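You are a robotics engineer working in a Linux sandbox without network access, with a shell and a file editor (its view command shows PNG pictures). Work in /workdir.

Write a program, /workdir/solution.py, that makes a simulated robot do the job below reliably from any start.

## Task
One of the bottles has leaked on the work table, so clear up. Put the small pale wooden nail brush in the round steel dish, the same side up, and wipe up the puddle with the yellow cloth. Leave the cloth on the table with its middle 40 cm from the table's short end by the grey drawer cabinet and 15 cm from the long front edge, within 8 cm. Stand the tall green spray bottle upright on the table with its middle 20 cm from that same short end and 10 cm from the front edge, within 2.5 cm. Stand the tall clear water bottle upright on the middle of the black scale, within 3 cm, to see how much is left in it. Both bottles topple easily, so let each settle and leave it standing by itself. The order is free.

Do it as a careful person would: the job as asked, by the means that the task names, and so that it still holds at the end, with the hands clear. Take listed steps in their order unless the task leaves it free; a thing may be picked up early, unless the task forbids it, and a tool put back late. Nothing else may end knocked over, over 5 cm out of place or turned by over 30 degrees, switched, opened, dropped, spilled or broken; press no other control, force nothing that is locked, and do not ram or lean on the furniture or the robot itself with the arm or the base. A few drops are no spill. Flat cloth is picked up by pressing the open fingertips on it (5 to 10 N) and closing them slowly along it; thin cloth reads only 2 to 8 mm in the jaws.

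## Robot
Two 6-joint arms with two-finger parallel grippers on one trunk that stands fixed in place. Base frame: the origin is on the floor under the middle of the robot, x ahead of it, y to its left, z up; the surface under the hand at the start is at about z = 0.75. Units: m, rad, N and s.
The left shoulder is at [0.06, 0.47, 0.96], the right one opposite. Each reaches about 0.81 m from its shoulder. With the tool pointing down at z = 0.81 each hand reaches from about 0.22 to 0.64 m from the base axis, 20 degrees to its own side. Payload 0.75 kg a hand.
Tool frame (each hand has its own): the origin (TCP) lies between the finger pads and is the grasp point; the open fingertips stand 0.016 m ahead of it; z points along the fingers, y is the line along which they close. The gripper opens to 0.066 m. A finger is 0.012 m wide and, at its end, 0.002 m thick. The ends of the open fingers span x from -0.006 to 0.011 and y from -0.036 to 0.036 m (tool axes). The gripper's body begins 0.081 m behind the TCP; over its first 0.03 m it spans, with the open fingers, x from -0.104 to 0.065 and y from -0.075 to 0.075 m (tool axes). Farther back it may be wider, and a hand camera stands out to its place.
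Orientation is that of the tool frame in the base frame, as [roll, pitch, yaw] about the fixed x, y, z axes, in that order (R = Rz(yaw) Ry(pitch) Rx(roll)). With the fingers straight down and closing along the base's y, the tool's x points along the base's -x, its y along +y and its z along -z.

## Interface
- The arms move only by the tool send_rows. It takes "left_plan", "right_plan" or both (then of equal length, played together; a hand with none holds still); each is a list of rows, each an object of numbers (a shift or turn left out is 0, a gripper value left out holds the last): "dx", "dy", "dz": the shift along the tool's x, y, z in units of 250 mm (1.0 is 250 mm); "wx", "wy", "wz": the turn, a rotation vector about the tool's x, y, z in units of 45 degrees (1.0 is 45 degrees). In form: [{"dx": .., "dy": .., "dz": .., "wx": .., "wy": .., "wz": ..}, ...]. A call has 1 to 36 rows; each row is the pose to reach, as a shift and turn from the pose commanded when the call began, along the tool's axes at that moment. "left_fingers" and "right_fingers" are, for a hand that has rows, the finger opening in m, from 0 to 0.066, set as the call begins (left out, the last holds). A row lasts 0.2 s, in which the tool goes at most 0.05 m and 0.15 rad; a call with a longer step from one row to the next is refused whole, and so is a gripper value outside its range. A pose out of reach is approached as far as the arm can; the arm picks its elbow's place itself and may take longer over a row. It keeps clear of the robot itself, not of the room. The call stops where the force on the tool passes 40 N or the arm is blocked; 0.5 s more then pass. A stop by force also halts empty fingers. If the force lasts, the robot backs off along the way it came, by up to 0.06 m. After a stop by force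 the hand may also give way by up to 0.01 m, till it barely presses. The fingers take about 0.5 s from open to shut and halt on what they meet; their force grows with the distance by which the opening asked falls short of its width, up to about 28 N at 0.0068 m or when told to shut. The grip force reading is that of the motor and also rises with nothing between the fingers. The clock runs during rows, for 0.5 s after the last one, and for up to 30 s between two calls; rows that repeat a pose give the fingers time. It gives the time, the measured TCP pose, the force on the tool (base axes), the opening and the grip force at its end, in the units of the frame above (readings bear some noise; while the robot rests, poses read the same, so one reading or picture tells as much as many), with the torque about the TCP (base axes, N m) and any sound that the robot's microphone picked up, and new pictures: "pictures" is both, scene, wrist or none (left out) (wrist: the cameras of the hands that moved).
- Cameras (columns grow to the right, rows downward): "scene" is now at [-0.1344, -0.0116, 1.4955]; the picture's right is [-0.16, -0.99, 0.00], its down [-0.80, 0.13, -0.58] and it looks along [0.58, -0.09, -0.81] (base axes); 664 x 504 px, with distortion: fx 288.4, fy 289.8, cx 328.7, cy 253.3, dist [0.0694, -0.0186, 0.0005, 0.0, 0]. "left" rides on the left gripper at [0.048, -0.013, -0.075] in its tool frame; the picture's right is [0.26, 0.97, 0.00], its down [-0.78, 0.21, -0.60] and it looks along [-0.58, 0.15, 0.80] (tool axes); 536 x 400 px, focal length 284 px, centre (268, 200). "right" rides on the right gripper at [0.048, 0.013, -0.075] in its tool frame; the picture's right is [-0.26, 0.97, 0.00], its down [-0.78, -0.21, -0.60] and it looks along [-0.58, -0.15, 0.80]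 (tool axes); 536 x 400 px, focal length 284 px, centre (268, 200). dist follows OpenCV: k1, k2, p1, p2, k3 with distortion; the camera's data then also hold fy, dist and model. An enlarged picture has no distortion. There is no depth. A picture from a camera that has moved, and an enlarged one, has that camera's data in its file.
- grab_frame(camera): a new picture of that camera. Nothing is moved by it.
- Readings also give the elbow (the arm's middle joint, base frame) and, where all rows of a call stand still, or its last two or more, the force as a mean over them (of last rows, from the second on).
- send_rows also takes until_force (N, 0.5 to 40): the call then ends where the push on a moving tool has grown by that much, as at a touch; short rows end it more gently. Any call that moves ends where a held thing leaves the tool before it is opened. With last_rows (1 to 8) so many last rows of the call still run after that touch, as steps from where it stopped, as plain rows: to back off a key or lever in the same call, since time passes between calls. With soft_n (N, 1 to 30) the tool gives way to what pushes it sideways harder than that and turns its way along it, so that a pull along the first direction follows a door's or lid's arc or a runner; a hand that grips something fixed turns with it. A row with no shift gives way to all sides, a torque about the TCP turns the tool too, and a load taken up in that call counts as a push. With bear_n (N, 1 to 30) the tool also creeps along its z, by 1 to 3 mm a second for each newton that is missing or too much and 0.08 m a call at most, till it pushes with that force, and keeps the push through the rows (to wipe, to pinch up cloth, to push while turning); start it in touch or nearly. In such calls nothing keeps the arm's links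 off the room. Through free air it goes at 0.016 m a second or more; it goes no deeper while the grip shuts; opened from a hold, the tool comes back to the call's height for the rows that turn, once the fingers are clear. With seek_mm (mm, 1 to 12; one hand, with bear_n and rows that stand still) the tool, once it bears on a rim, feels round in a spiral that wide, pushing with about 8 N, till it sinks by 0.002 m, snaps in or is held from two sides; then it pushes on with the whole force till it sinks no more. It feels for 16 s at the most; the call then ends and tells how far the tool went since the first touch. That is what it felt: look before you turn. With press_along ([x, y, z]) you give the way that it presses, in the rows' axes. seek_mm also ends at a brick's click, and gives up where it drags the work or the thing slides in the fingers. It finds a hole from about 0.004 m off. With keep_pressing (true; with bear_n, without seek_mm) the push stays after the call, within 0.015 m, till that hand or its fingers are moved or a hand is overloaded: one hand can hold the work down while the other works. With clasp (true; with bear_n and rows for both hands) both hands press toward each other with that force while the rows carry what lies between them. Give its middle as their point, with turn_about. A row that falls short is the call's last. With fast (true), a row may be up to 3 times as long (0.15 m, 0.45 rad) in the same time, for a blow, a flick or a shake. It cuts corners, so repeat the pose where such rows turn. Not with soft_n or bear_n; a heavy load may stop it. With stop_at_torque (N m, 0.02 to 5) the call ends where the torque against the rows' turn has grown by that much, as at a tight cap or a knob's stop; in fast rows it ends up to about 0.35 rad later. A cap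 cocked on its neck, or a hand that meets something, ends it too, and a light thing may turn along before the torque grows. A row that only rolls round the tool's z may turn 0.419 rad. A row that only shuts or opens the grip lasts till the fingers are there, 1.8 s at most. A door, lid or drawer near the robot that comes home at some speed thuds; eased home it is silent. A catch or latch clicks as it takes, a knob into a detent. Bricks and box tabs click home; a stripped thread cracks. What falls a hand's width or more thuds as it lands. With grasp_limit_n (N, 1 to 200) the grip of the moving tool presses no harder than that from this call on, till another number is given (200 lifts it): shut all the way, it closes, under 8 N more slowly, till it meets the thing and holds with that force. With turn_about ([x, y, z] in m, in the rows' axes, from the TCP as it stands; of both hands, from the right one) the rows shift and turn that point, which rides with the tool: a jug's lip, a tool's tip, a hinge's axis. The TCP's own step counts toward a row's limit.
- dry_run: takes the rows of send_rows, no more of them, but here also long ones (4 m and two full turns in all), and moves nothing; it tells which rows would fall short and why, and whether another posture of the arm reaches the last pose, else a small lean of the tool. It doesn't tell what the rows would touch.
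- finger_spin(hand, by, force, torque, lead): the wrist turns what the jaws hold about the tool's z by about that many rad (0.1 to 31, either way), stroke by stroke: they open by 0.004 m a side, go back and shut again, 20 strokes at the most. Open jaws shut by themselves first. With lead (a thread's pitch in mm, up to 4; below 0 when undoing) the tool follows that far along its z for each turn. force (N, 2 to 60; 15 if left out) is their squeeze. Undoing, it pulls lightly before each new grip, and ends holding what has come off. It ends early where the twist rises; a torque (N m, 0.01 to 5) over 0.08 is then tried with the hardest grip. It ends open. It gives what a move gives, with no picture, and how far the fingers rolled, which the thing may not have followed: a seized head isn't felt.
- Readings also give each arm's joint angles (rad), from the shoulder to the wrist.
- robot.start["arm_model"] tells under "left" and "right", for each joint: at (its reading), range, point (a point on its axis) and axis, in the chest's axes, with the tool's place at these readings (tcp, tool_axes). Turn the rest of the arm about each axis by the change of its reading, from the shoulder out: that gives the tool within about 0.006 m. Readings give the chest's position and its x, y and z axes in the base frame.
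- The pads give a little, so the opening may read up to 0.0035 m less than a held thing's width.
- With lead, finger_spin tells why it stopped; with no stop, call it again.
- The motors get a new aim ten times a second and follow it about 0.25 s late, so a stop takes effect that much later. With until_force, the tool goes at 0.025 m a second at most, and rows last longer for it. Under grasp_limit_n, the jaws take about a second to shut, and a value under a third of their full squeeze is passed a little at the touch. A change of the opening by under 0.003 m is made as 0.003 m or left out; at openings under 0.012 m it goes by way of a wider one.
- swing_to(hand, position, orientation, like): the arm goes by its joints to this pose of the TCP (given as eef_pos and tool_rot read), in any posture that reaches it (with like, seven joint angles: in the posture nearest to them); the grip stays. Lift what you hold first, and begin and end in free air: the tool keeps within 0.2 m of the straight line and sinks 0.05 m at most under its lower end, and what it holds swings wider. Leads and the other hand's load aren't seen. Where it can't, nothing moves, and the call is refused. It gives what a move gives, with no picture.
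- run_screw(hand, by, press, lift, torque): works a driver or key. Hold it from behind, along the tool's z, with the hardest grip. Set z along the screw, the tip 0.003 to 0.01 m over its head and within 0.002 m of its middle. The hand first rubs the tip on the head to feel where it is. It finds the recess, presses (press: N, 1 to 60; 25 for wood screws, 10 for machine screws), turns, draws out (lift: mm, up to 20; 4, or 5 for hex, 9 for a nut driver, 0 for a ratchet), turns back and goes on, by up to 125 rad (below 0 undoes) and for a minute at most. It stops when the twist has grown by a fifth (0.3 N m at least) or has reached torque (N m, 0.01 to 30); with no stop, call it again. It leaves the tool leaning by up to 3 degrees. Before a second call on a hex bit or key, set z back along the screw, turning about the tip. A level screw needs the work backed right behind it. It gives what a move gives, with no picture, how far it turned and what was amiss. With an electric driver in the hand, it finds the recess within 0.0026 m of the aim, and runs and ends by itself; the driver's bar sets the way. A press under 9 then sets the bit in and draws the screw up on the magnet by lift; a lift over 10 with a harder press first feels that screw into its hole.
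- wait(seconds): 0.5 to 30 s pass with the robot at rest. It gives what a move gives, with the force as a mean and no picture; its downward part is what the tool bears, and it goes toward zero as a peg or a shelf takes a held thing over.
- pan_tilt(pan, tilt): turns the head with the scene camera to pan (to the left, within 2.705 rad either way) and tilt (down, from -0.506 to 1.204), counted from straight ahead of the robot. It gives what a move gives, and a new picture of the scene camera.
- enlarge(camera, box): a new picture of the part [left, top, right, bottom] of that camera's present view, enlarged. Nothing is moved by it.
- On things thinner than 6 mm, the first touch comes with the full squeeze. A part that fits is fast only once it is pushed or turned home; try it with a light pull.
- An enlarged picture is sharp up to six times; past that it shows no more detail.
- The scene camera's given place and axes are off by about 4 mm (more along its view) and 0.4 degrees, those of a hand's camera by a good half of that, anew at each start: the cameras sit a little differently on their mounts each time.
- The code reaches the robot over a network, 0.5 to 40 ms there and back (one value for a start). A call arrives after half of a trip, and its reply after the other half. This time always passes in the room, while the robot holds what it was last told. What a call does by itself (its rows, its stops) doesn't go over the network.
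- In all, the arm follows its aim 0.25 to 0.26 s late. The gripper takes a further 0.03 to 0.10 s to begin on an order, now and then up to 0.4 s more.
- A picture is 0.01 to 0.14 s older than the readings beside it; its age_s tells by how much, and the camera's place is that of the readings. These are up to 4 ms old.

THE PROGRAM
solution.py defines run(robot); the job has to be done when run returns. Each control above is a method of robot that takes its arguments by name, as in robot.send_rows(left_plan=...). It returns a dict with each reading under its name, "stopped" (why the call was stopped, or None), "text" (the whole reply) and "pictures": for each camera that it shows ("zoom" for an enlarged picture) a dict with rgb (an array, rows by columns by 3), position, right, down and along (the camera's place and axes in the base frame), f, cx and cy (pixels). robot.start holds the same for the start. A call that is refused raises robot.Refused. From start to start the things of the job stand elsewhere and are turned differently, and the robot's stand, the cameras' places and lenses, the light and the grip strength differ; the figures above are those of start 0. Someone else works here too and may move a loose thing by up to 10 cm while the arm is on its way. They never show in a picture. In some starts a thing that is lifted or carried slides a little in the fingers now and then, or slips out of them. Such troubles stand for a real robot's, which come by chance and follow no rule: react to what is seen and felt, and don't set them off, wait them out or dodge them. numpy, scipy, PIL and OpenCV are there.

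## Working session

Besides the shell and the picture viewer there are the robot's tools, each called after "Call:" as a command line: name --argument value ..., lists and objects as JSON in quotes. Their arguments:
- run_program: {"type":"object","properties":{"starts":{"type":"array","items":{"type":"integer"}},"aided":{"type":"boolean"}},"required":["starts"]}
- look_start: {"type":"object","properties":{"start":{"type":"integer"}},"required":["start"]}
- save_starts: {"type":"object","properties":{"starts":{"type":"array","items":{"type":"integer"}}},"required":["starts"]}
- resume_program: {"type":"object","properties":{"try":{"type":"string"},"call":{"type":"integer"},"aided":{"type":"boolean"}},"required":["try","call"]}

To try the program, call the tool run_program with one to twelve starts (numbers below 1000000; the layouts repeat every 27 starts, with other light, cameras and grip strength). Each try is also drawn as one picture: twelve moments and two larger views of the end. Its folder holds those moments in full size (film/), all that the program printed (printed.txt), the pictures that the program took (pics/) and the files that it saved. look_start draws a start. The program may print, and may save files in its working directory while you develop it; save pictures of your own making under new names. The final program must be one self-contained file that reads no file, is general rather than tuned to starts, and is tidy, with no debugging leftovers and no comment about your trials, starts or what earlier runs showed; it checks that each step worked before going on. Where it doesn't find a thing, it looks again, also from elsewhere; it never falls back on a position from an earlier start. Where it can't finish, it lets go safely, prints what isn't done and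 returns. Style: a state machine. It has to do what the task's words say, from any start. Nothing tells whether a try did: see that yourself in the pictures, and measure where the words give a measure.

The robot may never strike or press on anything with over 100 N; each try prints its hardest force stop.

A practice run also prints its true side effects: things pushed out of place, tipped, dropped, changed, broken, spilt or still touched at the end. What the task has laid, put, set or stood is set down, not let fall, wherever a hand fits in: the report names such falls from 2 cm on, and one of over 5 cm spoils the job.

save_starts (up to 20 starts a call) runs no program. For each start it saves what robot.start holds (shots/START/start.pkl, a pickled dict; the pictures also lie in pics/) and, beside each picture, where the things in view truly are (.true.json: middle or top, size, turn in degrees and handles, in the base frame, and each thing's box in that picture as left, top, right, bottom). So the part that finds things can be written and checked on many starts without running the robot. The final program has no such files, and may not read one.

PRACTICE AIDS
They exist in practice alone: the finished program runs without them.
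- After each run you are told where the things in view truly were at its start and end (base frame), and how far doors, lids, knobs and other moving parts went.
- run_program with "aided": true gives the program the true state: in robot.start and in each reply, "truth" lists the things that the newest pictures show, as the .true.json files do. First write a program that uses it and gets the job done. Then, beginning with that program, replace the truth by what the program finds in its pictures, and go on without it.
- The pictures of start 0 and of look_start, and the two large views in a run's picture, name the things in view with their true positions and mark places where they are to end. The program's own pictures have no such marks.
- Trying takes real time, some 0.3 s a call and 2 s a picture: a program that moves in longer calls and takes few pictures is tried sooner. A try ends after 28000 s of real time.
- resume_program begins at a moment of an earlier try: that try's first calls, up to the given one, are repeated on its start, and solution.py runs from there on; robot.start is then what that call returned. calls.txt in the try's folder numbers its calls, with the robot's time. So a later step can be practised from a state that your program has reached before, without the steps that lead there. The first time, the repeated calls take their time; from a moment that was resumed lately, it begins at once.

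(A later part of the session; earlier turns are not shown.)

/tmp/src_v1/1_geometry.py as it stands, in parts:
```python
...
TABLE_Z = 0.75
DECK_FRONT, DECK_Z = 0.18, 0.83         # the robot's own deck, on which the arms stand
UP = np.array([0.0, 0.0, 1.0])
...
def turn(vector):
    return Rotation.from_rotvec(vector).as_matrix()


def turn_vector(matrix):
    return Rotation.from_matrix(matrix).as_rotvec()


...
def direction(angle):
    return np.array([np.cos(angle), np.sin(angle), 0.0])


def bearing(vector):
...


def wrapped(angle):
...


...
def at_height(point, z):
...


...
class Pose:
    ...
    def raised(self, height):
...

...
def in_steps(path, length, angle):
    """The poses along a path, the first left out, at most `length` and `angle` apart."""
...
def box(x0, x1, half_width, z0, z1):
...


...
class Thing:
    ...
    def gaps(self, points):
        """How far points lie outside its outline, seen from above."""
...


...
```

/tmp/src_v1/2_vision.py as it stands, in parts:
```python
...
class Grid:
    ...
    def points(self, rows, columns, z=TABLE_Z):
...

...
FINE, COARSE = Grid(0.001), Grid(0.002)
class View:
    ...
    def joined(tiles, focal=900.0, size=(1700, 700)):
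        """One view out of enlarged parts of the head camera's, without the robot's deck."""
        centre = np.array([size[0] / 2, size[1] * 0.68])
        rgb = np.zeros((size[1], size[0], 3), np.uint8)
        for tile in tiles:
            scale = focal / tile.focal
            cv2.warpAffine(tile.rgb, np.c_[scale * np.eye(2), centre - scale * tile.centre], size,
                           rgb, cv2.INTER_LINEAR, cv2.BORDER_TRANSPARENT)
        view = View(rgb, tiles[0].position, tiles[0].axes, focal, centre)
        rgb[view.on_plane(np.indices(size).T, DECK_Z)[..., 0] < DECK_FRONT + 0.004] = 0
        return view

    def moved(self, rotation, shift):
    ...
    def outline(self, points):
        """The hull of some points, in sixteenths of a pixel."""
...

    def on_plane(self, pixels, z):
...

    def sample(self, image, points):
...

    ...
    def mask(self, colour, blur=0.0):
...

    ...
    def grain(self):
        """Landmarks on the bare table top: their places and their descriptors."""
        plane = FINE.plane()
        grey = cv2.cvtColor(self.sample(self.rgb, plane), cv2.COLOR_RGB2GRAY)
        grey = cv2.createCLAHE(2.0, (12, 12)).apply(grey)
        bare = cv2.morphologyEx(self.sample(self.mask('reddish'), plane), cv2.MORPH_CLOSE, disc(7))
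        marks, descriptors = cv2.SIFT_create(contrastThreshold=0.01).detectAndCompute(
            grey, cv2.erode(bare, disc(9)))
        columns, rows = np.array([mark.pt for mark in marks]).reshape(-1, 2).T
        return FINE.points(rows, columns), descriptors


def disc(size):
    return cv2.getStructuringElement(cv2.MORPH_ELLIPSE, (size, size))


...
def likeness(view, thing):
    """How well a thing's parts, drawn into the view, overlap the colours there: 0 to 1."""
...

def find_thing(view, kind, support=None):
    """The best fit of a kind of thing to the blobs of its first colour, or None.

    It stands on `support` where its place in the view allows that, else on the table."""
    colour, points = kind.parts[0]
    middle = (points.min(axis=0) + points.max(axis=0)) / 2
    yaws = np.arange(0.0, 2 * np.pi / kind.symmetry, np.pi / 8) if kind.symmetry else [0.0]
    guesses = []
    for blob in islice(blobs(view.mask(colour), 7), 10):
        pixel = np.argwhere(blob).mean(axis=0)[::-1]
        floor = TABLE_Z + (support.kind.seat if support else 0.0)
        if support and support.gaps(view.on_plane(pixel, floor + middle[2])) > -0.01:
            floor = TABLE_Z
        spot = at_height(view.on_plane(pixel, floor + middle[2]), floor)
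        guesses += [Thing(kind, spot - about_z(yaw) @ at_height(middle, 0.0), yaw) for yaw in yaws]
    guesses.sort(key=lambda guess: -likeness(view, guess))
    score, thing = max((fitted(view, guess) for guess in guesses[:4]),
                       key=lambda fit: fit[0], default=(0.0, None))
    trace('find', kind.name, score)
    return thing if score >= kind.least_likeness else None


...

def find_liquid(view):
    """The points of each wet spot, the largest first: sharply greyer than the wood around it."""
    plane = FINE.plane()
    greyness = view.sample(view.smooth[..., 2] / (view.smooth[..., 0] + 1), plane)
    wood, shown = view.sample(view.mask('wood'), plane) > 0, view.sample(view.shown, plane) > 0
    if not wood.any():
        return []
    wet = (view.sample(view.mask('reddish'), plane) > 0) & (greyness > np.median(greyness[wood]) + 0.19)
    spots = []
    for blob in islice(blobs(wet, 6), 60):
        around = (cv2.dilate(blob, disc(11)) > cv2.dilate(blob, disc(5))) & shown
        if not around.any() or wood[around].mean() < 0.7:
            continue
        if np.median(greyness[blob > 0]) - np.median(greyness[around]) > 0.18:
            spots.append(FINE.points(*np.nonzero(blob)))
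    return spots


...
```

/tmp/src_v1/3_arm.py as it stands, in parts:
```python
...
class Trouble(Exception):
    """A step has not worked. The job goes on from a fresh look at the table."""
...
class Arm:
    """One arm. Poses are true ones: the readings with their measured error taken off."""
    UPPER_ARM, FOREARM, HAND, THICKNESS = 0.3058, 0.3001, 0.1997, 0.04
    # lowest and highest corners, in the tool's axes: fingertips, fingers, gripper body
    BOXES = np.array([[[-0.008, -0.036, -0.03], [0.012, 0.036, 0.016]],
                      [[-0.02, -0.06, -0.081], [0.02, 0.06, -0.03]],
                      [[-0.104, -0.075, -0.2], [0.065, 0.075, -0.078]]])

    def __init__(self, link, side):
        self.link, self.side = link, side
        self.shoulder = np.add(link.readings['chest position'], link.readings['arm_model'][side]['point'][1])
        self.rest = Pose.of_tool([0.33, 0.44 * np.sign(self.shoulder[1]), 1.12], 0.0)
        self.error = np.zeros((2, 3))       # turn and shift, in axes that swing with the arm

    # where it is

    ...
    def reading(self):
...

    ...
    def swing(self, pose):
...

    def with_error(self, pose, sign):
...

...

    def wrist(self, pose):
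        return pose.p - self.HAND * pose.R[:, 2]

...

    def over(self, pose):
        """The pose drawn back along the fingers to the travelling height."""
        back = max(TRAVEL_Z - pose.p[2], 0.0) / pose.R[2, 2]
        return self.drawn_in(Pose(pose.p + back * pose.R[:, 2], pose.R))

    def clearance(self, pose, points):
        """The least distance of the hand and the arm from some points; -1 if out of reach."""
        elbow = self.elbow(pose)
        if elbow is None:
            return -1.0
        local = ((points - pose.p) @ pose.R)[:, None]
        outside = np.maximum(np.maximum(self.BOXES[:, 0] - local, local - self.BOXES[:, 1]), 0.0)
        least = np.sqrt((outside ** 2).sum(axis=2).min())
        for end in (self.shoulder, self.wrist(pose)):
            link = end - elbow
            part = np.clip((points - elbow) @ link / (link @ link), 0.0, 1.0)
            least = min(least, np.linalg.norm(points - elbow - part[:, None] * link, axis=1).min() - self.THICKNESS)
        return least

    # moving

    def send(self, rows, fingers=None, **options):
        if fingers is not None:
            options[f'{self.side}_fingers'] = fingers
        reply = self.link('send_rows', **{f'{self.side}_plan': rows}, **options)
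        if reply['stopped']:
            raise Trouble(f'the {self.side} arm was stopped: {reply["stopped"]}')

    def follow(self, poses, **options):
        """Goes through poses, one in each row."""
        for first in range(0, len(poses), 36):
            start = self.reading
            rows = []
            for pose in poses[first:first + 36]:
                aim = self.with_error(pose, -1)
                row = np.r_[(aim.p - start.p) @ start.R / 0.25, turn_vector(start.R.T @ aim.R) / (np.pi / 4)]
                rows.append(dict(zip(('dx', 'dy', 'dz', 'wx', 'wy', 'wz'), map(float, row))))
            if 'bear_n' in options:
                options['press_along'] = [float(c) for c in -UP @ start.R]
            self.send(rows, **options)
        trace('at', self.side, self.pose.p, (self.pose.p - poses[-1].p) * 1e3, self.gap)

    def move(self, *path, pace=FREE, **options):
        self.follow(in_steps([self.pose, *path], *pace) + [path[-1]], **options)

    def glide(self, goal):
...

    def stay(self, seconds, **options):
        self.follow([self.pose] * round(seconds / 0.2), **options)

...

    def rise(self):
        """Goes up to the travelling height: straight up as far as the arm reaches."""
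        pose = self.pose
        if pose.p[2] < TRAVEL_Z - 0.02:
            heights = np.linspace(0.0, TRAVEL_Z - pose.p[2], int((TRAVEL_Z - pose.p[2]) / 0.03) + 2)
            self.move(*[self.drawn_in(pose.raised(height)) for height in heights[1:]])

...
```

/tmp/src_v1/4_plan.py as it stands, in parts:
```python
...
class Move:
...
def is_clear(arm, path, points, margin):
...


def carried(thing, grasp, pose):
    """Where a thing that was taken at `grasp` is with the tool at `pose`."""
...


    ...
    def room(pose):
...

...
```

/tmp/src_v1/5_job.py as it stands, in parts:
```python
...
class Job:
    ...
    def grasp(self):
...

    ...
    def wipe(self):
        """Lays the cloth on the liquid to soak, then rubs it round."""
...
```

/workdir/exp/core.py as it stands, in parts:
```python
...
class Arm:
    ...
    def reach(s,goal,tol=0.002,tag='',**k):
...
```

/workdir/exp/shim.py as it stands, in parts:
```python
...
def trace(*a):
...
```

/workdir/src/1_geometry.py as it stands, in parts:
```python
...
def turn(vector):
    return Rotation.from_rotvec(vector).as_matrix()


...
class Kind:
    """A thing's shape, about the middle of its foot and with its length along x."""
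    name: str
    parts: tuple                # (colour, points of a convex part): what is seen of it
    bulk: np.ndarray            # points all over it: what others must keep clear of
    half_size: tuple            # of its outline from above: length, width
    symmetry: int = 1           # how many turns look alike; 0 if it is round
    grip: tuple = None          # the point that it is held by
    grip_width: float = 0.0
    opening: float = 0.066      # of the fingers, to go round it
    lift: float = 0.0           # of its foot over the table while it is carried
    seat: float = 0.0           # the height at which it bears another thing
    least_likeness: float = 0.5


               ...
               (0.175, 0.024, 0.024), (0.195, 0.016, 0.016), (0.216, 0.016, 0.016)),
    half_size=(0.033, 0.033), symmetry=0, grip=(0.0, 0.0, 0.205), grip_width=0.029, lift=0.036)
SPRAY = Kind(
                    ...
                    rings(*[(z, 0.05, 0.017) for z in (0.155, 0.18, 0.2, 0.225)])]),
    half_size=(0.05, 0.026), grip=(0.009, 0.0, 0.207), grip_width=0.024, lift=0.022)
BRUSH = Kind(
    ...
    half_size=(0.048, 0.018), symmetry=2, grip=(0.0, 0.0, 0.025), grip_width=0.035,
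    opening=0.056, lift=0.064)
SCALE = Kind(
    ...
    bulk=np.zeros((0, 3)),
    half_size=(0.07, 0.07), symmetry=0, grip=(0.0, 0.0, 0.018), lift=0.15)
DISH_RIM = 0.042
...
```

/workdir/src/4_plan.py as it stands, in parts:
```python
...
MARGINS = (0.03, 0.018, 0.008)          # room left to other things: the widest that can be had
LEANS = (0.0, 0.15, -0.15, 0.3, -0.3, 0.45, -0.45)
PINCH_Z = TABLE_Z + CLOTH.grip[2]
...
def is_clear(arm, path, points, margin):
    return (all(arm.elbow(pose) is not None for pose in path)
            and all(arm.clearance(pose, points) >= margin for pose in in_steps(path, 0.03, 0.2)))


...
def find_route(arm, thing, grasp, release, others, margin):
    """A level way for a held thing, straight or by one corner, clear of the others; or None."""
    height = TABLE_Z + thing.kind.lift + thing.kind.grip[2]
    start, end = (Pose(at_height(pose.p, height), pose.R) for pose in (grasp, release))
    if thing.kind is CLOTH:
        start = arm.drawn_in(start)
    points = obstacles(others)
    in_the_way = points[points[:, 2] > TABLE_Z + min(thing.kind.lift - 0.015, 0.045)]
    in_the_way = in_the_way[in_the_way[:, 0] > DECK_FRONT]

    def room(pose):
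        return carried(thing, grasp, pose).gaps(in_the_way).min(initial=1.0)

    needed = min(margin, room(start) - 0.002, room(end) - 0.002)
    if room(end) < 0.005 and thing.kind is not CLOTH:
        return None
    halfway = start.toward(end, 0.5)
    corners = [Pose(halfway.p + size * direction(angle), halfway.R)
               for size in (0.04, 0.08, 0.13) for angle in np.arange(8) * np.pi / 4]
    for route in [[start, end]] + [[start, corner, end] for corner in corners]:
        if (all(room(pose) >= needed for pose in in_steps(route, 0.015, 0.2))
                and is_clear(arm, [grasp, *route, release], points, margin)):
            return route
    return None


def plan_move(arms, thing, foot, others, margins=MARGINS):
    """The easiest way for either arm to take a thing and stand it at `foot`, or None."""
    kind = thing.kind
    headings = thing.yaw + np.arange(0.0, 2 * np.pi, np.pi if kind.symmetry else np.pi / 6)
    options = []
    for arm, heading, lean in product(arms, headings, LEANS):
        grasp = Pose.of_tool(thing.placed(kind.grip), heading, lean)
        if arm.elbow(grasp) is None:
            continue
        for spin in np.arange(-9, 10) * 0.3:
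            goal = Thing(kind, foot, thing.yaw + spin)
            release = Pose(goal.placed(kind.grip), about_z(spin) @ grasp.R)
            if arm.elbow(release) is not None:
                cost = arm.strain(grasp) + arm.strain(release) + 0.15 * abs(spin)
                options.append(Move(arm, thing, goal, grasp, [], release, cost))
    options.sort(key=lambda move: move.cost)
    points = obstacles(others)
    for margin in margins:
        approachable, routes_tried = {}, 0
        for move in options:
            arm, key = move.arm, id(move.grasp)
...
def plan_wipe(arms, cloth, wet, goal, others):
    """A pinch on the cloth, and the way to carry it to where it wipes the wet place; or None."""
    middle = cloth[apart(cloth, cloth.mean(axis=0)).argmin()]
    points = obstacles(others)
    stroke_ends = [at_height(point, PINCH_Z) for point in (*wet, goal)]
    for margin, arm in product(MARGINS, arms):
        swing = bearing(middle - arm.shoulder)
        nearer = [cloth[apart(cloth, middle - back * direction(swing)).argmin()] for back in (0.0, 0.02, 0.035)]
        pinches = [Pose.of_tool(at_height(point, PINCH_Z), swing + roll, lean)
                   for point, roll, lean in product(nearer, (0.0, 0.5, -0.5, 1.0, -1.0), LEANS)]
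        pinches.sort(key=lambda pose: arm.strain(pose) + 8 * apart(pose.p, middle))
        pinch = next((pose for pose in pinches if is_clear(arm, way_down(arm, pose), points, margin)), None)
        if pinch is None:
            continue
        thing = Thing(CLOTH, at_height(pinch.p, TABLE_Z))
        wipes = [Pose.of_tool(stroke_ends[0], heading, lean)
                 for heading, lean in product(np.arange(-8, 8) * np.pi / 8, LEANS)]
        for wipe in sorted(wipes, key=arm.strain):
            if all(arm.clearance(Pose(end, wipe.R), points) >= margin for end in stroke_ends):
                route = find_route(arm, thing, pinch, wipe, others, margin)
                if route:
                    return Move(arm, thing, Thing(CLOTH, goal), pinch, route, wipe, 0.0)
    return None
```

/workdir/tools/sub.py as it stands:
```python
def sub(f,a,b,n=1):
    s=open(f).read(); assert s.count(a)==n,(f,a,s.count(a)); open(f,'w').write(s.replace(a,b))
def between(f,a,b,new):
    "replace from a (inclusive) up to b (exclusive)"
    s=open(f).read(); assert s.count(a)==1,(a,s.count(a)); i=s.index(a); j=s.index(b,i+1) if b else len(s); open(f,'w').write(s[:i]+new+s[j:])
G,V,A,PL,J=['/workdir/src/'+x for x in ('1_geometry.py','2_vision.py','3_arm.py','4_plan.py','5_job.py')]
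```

```bash
cd /workdir && python - <<'E'
import sys; sys.path.insert(0,'tools')
from sub import *
# geometry
sub(G,"""    return Rotation.from_rotvec(vector).as_matrix()
""","""    return cv2.Rodrigues(np.asarray(vector, float))[0]
""")
sub(G,"""    lift: float = 0.0           # of its foot over the table while it is carried
""","""    squeeze: float = 200.0      # the limit of the grip's force
    lift: float = 0.014         # of its foot over what lies beneath, while it is carried
    passes: float = 0.025       # the height of what it may be carried over
""")
sub(G,"grip_width=0.029, lift=0.036)","grip_width=0.029)")
sub(G,"grip_width=0.024, lift=0.022)","grip_width=0.024, least_likeness=0.55)")
sub(G,"opening=0.056, lift=0.064)","opening=0.056, squeeze=8.0, passes=0.045, least_likeness=0.7)")
sub(G,"grip=(0.0, 0.0, 0.018), lift=0.15)","grip=(0.0, 0.0, 0.018), lift=0.15, passes=0.045)")
# vision
between(V,"        rgb[view.on_plane(np.indices(size).T","        return view\n","""        deck = view.outline(box(0.0, DECK_FRONT + 0.004, 0.6, DECK_Z, DECK_Z))
        cv2.fillConvexPoly(rgb, deck, (0, 0, 0), cv2.LINE_8, 4)
""")
between(V,"        marks, descriptors = cv2.SIFT_create","\n\ndef disc","""        bare = cv2.erode(bare, disc(9))
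        left, top, width, height = cv2.boundingRect(bare)
        if min(width, height) < 20:
            return np.zeros((0, 3)), None
        window = np.s_[top:top + height, left:left + width]
        marks, descriptors = cv2.SIFT_create(contrastThreshold=0.01).detectAndCompute(grey[window], bare[window])
        columns, rows = np.array([mark.pt for mark in marks]).reshape(-1, 2).T
        return FINE.points(top + rows, left + columns), descriptors
""")
sub(V,"def find_thing(view, kind, support=None):",'''def sag(view, thing):
    """How much lower than this a held thing hangs in the view."""
    drops = np.arange(-0.012, 0.04, 0.001)
    return drops[np.argmax([likeness(view, replace(thing, foot=thing.foot - drop * UP)) for drop in drops])]


def find_thing(view, kind, support=None):''')
sub(V,"def find_liquid(view):",'''def find_clutter(view):
    """Points on top of whatever small or flat things lie on the table."""
    plane = COARSE.plane()
    covered = cv2.morphologyEx(view.sample(view.shown & ~view.mask('reddish'), plane), cv2.MORPH_OPEN, disc(7))
    return plane[::3, ::3][covered[::3, ::3] > 0] + 0.02 * UP


def find_liquid(view):''')
# arm
sub(A,"""    UPPER_ARM, FOREARM, HAND, THICKNESS = 0.3058, 0.3001, 0.1997, 0.04
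""","""    UPPER_ARM, FOREARM, HAND, THICKNESS = 0.3058, 0.3001, 0.1997, 0.04
    REACH = 0.578                       # of the wrist; farther out, friction reads as an overload
    PLAY = np.array([0.021, 0.008])     # how far friction keeps shoulder and elbow behind their aims
""")
sub(A,"""in axes that swing with the arm
""","""in axes that swing with the arm
        self.lead = np.zeros(2)             # of the aims of shoulder and elbow, within their play
""")
between(A,"    def wrist(self, pose):","    def over(self, pose):",'''    def span(self, pose):
        """From the shoulder to the wrist."""
        return pose.p - self.HAND * pose.R[:, 2] - self.shoulder

    def pitches(self, pose):
        """The rise of the upper arm, and the inner angle of the elbow."""
        span, a, b = self.span(pose), self.UPPER_ARM, self.FOREARM
        c = np.linalg.norm(span)
        angles = np.arccos(np.clip([(a * a + c * c - b * b) / (2 * a * c),
                                    (a * a + b * b - c * c) / (2 * a * b)], -1.0, 1.0))
        return angles + [np.arcsin(span[2] / c), 0.0]

    def elbow(self, pose):
        rise = self.pitches(pose)[0]
        return self.shoulder + self.UPPER_ARM * (np.cos(rise) * direction(bearing(self.span(pose)))
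                                                 + np.sin(rise) * UP)

    def reaches(self, pose):
        pose = self.with_error(pose, -1)
        span = self.span(pose)
        if not 0.2 < np.linalg.norm(span) < self.REACH or abs(wrapped(pose.heading - bearing(span))) > 2.6:
            return False
        upper_arm = self.elbow(pose) - self.shoulder
        return upper_arm[2] > 0.058 and 0.3 < np.arccos((span - upper_arm) @ pose.R[:, 2] / self.FOREARM) < 2.1

    def strain(self, pose):
        """A cost for being stretched out, leaning, and rolled away from the arm's own direction."""
        return (12 * max(np.linalg.norm(self.span(pose)) - 0.54, 0.0)
                + 0.6 * np.arccos(min(-pose.R[2, 2], 1.0))
                + 0.1 * wrapped(pose.heading - self.swing(pose)) ** 2)

    def drawn_in(self, pose):
        """The pose, moved level toward the shoulder as far as it must to be in reach."""
        span = self.span(self.with_error(pose, -1))
        most = np.sqrt(max((self.REACH - 0.003) ** 2 - span[2] ** 2, 0.0))
        return Pose(pose.p - max(np.hypot(*span[:2]) - most, 0.0) * direction(bearing(span)), pose.R)

''')
between(A,"    def clearance(self, pose, points):","    def move(self, *path",'''    def clearance(self, pose, points):
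        """The least distance of the hand and the arm from some points."""
        local = ((points - pose.p) @ pose.R)[:, None]
        outside = np.maximum(np.maximum(self.BOXES[:, 0] - local, local - self.BOXES[:, 1]), 0.0)
        least, elbow = np.sqrt((outside ** 2).sum(axis=2).min()), self.elbow(pose)
        for end in (self.shoulder, self.shoulder + self.span(pose)):
            link = end - elbow
            part = np.clip((points - elbow) @ link / (link @ link), 0.0, 1.0)
            distances = np.linalg.norm(points - elbow - part[:, None] * link, axis=1)
            least = min(least, distances.min() - self.THICKNESS)
        return least

    # moving

    def led(self, pose, lead):
        """The pose with shoulder and elbow turned on by a lead."""
        axis = direction(bearing(self.span(pose)) - np.pi / 2)
        for pivot, angle in ((self.elbow(pose), lead[1]), (self.shoulder, lead[0])):
            rotation = turn(angle * axis)
            pose = Pose(pivot + rotation @ (pose.p - pivot), rotation @ pose.R)
        return pose

    def send(self, start, aims, fingers=None, **options):
        """Takes the commanded pose, which is `start`, through aims."""
        if fingers is not None:
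            options[f'{self.side}_fingers'] = fingers
        aims = in_steps([start, *aims], 0.048, 0.145)
        for first in range(0, len(aims), 36):
            base = aims[first - 1] if first else start
            rows = [np.r_[(aim.p - base.p) @ base.R / 0.25, turn_vector(base.R.T @ aim.R) / (np.pi / 4)]
                    for aim in aims[first:first + 36]]
            if 'bear_n' in options:
                options['press_along'] = (-UP @ base.R).tolist()
            plan = [dict(zip(('dx', 'dy', 'dz', 'wx', 'wy', 'wz'), row.tolist())) for row in rows]
            reply = self.link('send_rows', **{f'{self.side}_plan': plan}, **options)
            if reply['stopped']:
                self.lead = np.zeros(2)
                raise Trouble(f'the {self.side} arm was stopped: {reply["stopped"]}')

    def follow(self, poses, **options):
        """Goes through poses, one in each row. Where a joint turns back, its aim crosses its play."""
        lead, pitches, aims = self.lead, self.pitches(self.reading), []
        for pose in poses:
            aim = self.with_error(pose, -1)
            lead = np.clip(lead + 10 * (self.pitches(aim) - pitches), -self.PLAY, self.PLAY)
            pitches = self.pitches(aim)
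            aims.append(self.led(aim, lead))
        self.send(self.led(self.reading, self.lead), aims, **options)
        self.lead = np.clip(lead + pitches - self.pitches(self.reading), -self.PLAY, self.PLAY)
        trace('at', self.side, self.pose.p, (self.pose.p - poses[-1].p) * 1e3, self.gap)

    def press(self, poses, force, **options):
        """Goes through poses while the tool creeps down till it bears with a force."""
        self.send(self.reading, [self.with_error(pose, -1) for pose in poses], bear_n=force, **options)
        self.lead = self.PLAY * np.sign(self.pitches(self.reading.raised(-0.01)) - self.pitches(self.reading))
        trace('at', self.side, self.pose.p, (self.pose.p - poses[-1].p) * 1e3, self.gap)

''')
between(A,"    def stay(self, seconds","    def rise(self):",'''    def grip(self, opening, seconds, force=200.0):
        self.follow([self.pose] * round(seconds / 0.2), fingers=opening, grasp_limit_n=force)

    def touch_down(self, force):
        """Sinks till the tool, or what it holds, bears on something."""
        for rows in [12] + [8] * 12:
            pose = self.pose
            self.press([pose] * rows, force)
            if pose.p[2] - self.pose.p[2] < 0.001:
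                return
        raise Trouble(f'the {self.side} hand finds nothing to bear on')

''')
# plan
sub(PL,"all(arm.elbow(pose) is not None for pose in path)","all(arm.reaches(pose) for pose in path)")
sub(PL,"        if arm.elbow(grasp) is None:","        if not arm.reaches(grasp):")
sub(PL,"if arm.elbow(release) is not None:","if arm.reaches(release):")
sub(PL,"LEANS = (0.0, 0.15, -0.15, 0.3, -0.3, 0.45, -0.45)","LEANS = (0.0, 0.15, -0.15, 0.3, -0.3, 0.45, -0.45, 0.55)")
sub(PL,"    height = TABLE_Z + thing.kind.lift + thing.kind.grip[2]\n","    height = max(grasp.p[2], release.p[2]) + thing.kind.lift\n")
between(PL,"    in_the_way = points[points[:, 2] > TABLE_Z + min(","\n    def room(pose):","""    points = points[points[:, 2] > TABLE_Z + thing.kind.passes]
    in_the_way = points[points[:, 0] > DECK_FRONT]
""")
sub(PL,"def plan_move(arms,",'''def stretches(move, beneath):
    """The route in short stretches, each end just high enough for the points beneath: its pose, and
    whether the thing could be set down there on the bare table."""
    kind = move.thing.kind
    poses = move.route[:1] + in_steps(move.route, 0.03, 0.3)
    floors = [beneath[carried(move.thing, move.grasp, pose).gaps(beneath) < 0.018, 2].max(initial=TABLE_Z)
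              for pose in poses]
    return [(Pose(at_height(pose.p, max(floors[max(i - 1, 0):i + 2]) + kind.lift + kind.grip[2]), pose.R),
             floors[i] == TABLE_Z) for i, pose in enumerate(poses)]


def plan_move(arms,''')
sub(PL,"            if all(arm.clearance(Pose(end, wipe.R), points) >= margin for end in stroke_ends):",
       "            if all(is_clear(arm, [Pose(end, wipe.R)] * 2, points, margin) for end in stroke_ends):")
E
grep -n "stay\|self.holding\|take_back" src/5_job.py
```

```text
26:        self.holding = False
231:        arm.stay(1.0, fingers=0.0, grasp_limit_n=15)
232:        arm.stay(0.4, fingers=0.0, grasp_limit_n=200)
234:        self.holding = True
244:        from the measured pose, so that it stays at its height."""
263:            self.take_back()
271:    def take_back(self):
280:        arm.stay(1.2, fingers=min(kind.grip_width + 0.01, kind.opening))
281:        self.holding = False
282:        arm.stay(1.0, fingers=kind.opening)
309:        arm.stay(2.0, fingers=0.0, grasp_limit_n=20, bear_n=6)
310:        arm.stay(0.4, fingers=0.0, grasp_limit_n=200)
311:        self.holding = True
327:            self.holding = False
374:            held = self.holding and (kind is CLOTH or abs(arm.gap - kind.grip_width) < 0.006)
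375:            self.holding = False
```

```bash
cd /workdir && wc -l src/*.py && cat src/1_geometry.py
```

```text
  210 src/1_geometry.py
  321 src/2_vision.py
  244 src/3_arm.py
  148 src/4_plan.py
  396 src/5_job.py
 1319 total
"""Clears up after a leaked bottle.

The water bottle goes on the scale, the brush in the dish and the spray bottle to its place by
the table's corner; then the puddle is wiped up and the cloth is laid down.

All places are in the base frame as the head camera sees it. The arms' readings are too rough for
that frame, so each hand finds its own pose by matching the grain of the table top.
"""
from collections import Counter
from contextlib import suppress
from dataclasses import dataclass, replace
from functools import cached_property
from itertools import islice, product

import cv2
import numpy as np
from scipy.optimize import least_squares, minimize
from scipy.spatial.transform import Rotation

TABLE_Z = 0.75
DECK_FRONT, DECK_Z = 0.18, 0.83         # the robot's own deck, on which the arms stand
UP = np.array([0.0, 0.0, 1.0])


# ------------------------------------------------------------------------------------ geometry

def turn(vector):
    return cv2.Rodrigues(np.asarray(vector, float))[0]


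def turn_vector(matrix):
    return Rotation.from_matrix(matrix).as_rotvec()


def about_z(angle):
    c, s = np.cos(angle), np.sin(angle)
    return np.array([[c, -s, 0.0], [s, c, 0.0], [0.0, 0.0, 1.0]])


def direction(angle):
    return np.array([np.cos(angle), np.sin(angle), 0.0])


def bearing(vector):
    return np.arctan2(vector[1], vector[0])


def wrapped(angle):
    return (angle + np.pi) % (2 * np.pi) - np.pi


def apart(a, b):
    """The level distance between points."""
    return np.linalg.norm(np.asarray(a)[..., :2] - np.asarray(b)[..., :2], axis=-1)


def at_height(point, z):
    return np.array([point[0], point[1], z])


@dataclass(frozen=True)
class Pose:
    p: np.ndarray
    R: np.ndarray

    @staticmethod
    def of_tool(point, heading, lean=0.0):
        """Fingers down, the hand's camera facing `heading`, the fingers tipped that way by `lean`."""
        return Pose(np.asarray(point, float),
                    about_z(heading) @ turn([0.0, -lean, 0.0]) @ np.diag([-1.0, 1.0, -1.0]))

    @property
    def heading(self):
        return wrapped(bearing(self.R[:, 1]) - np.pi / 2)

    def raised(self, height):
        return Pose(self.p + height * UP, self.R)

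    def toward(self, other, part):
        return Pose(self.p + part * (other.p - self.p),
                    self.R @ turn(part * turn_vector(self.R.T @ other.R)))

    def steps_to(self, other, length, angle):
        return int(np.ceil(max(np.linalg.norm(other.p - self.p) / length,
                               np.linalg.norm(turn_vector(self.R.T @ other.R)) / angle, 1)))


def in_steps(path, length, angle):
    """The poses along a path, the first left out, at most `length` and `angle` apart."""
    poses = []
    for a, b in zip(path, path[1:]):
        count = a.steps_to(b, length, angle)
        poses += [a.toward(b, (i + 1) / count) for i in range(count)]
    return poses


def box(x0, x1, half_width, z0, z1):
    return np.array(list(product((x0, x1), (-half_width, half_width), (z0, z1))))


def rings(*levels, x=0.0):
    """Points on level ellipses, each given as (height, half length, half width)."""
    angles = np.arange(20) * np.pi / 10
    return np.array([[x + a * np.cos(t), b * np.sin(t), z] for z, a, b in levels for t in angles])


def slab(half_length, half_width, radius, z0, z1):
    """Points on a block with rounded upright edges."""
    centres = np.array([half_length - radius, half_width - radius, 0.0])
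    return np.array([np.sign(direction(t)) * centres + radius * direction(t) + z * UP
                     for t in (np.arange(16) + 0.5) * np.pi / 8 for z in (z0, z1)])


# -------------------------------------------------------------------------------------- things

@dataclass(frozen=True, eq=False)
class Kind:
    """A thing's shape, about the middle of its foot and with its length along x."""
    name: str
    parts: tuple                # (colour, points of a convex part): what is seen of it
    bulk: np.ndarray            # points all over it: what others must keep clear of
    half_size: tuple            # of its outline from above: length, width
    symmetry: int = 1           # how many turns look alike; 0 if it is round
    grip: tuple = None          # the point that it is held by
    grip_width: float = 0.0
    opening: float = 0.066      # of the fingers, to go round it
    squeeze: float = 200.0      # the limit of the grip's force
    lift: float = 0.014         # of its foot over what lies beneath, while it is carried
    passes: float = 0.025       # the height of what it may be carried over
    seat: float = 0.0           # the height at which it bears another thing
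    least_likeness: float = 0.5


WATER = Kind(
    'water bottle',
    parts=(('yellow', rings((0.2, 0.016, 0.016), (0.2135, 0.016, 0.016))),),
    bulk=rings(*[(z, 0.032, 0.032) for z in np.arange(0.0, 0.16, 0.025)],
               (0.175, 0.024, 0.024), (0.195, 0.016, 0.016), (0.216, 0.016, 0.016)),
    half_size=(0.033, 0.033), symmetry=0, grip=(0.0, 0.0, 0.205), grip_width=0.029)
SPRAY = Kind(
    'spray bottle',
    parts=(('green', rings((0.003, 0.037, 0.025), (0.09, 0.039, 0.026), (0.14, 0.015, 0.014),
                           (0.16, 0.013, 0.013), x=0.009)),
           ('orange', rings((0.16, 0.016, 0.016), (0.181, 0.016, 0.016), x=0.009)),
           ('orange', box(-0.05, -0.036, 0.008, 0.207, 0.224)),
           ('orange', box(-0.036, -0.027, 0.006, 0.16, 0.198)),
           ('white', np.vstack([box(-0.036, 0.025, 0.012, 0.196, 0.225),
                                box(0.025, 0.048, 0.011, 0.185, 0.205)]))),
    bulk=np.vstack([rings(*[(z, 0.039, 0.026) for z in np.arange(0.0, 0.13, 0.025)], x=0.009),
                    rings(*[(z, 0.05, 0.017) for z in (0.155, 0.18, 0.2, 0.225)])]),
    half_size=(0.05, 0.026), grip=(0.009, 0.0, 0.207), grip_width=0.024, least_likeness=0.55)
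BRUSH = Kind(
    'brush',
    parts=(('pale', np.vstack([slab(0.0465, 0.0175, 0.012, 0.02, 0.029),
                               slab(0.042, 0.0135, 0.009, 0.018, 0.034)])),),
    bulk=np.vstack([slab(half, 0.018, 0.005, 0.0, 0.034) for half in (0.0475, 0.025, 0.005)]),
    half_size=(0.048, 0.018), symmetry=2, grip=(0.0, 0.0, 0.025), grip_width=0.035,
    opening=0.056, squeeze=8.0, passes=0.045, least_likeness=0.7)
SCALE = Kind(
    'scale',
    parts=(('black', slab(0.108, 0.083, 0.015, 0.015, 0.018)),),
    bulk=np.array(list(product(np.linspace(-0.11, 0.11, 9), np.linspace(-0.085, 0.085, 7), [0.018]))),
    half_size=(0.11, 0.085), symmetry=2, seat=0.018, least_likeness=0.7)
DISH = Kind(
    'dish',
    parts=(),
    bulk=rings((0.0, 0.062, 0.062), (0.042, 0.075, 0.075)),
    half_size=(0.075, 0.075), symmetry=0, seat=0.014)
CLOTH = Kind(
    'cloth',
    parts=(),
    bulk=np.zeros((0, 3)),
    half_size=(0.07, 0.07), symmetry=0, grip=(0.0, 0.0, 0.018), lift=0.15, passes=0.045)
DISH_RIM = 0.042
PAN_OFFSET = 0.012              # from the scale's middle toward its pan's, away from the display


@dataclass(frozen=True)
class Thing:
    kind: Kind
    foot: np.ndarray
    yaw: float = 0.0

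    def placed(self, points):
        return self.foot + np.asarray(points) @ about_z(self.yaw).T

    @property
    def bulk(self):
        return self.placed(self.kind.bulk)

    def gaps(self, points):
        """How far points lie outside its outline, seen from above."""
        length, width = self.kind.half_size
        x, y, _ = ((points - self.foot) @ about_z(self.yaw)).T
        return np.hypot(np.maximum(np.abs(x) - length + width, 0.0), y) - width


@dataclass(frozen=True)
class Table:
    """The table's frame: its front corner by the cabinet, and the way from there to its back."""
    corner: np.ndarray
    inward: float

    def spot(self, from_end, from_front):
        return self.corner + about_z(self.inward) @ [from_front, -from_end, 0.0]

    def from_front(self, points):
        return (points - self.corner) @ direction(self.inward)
```

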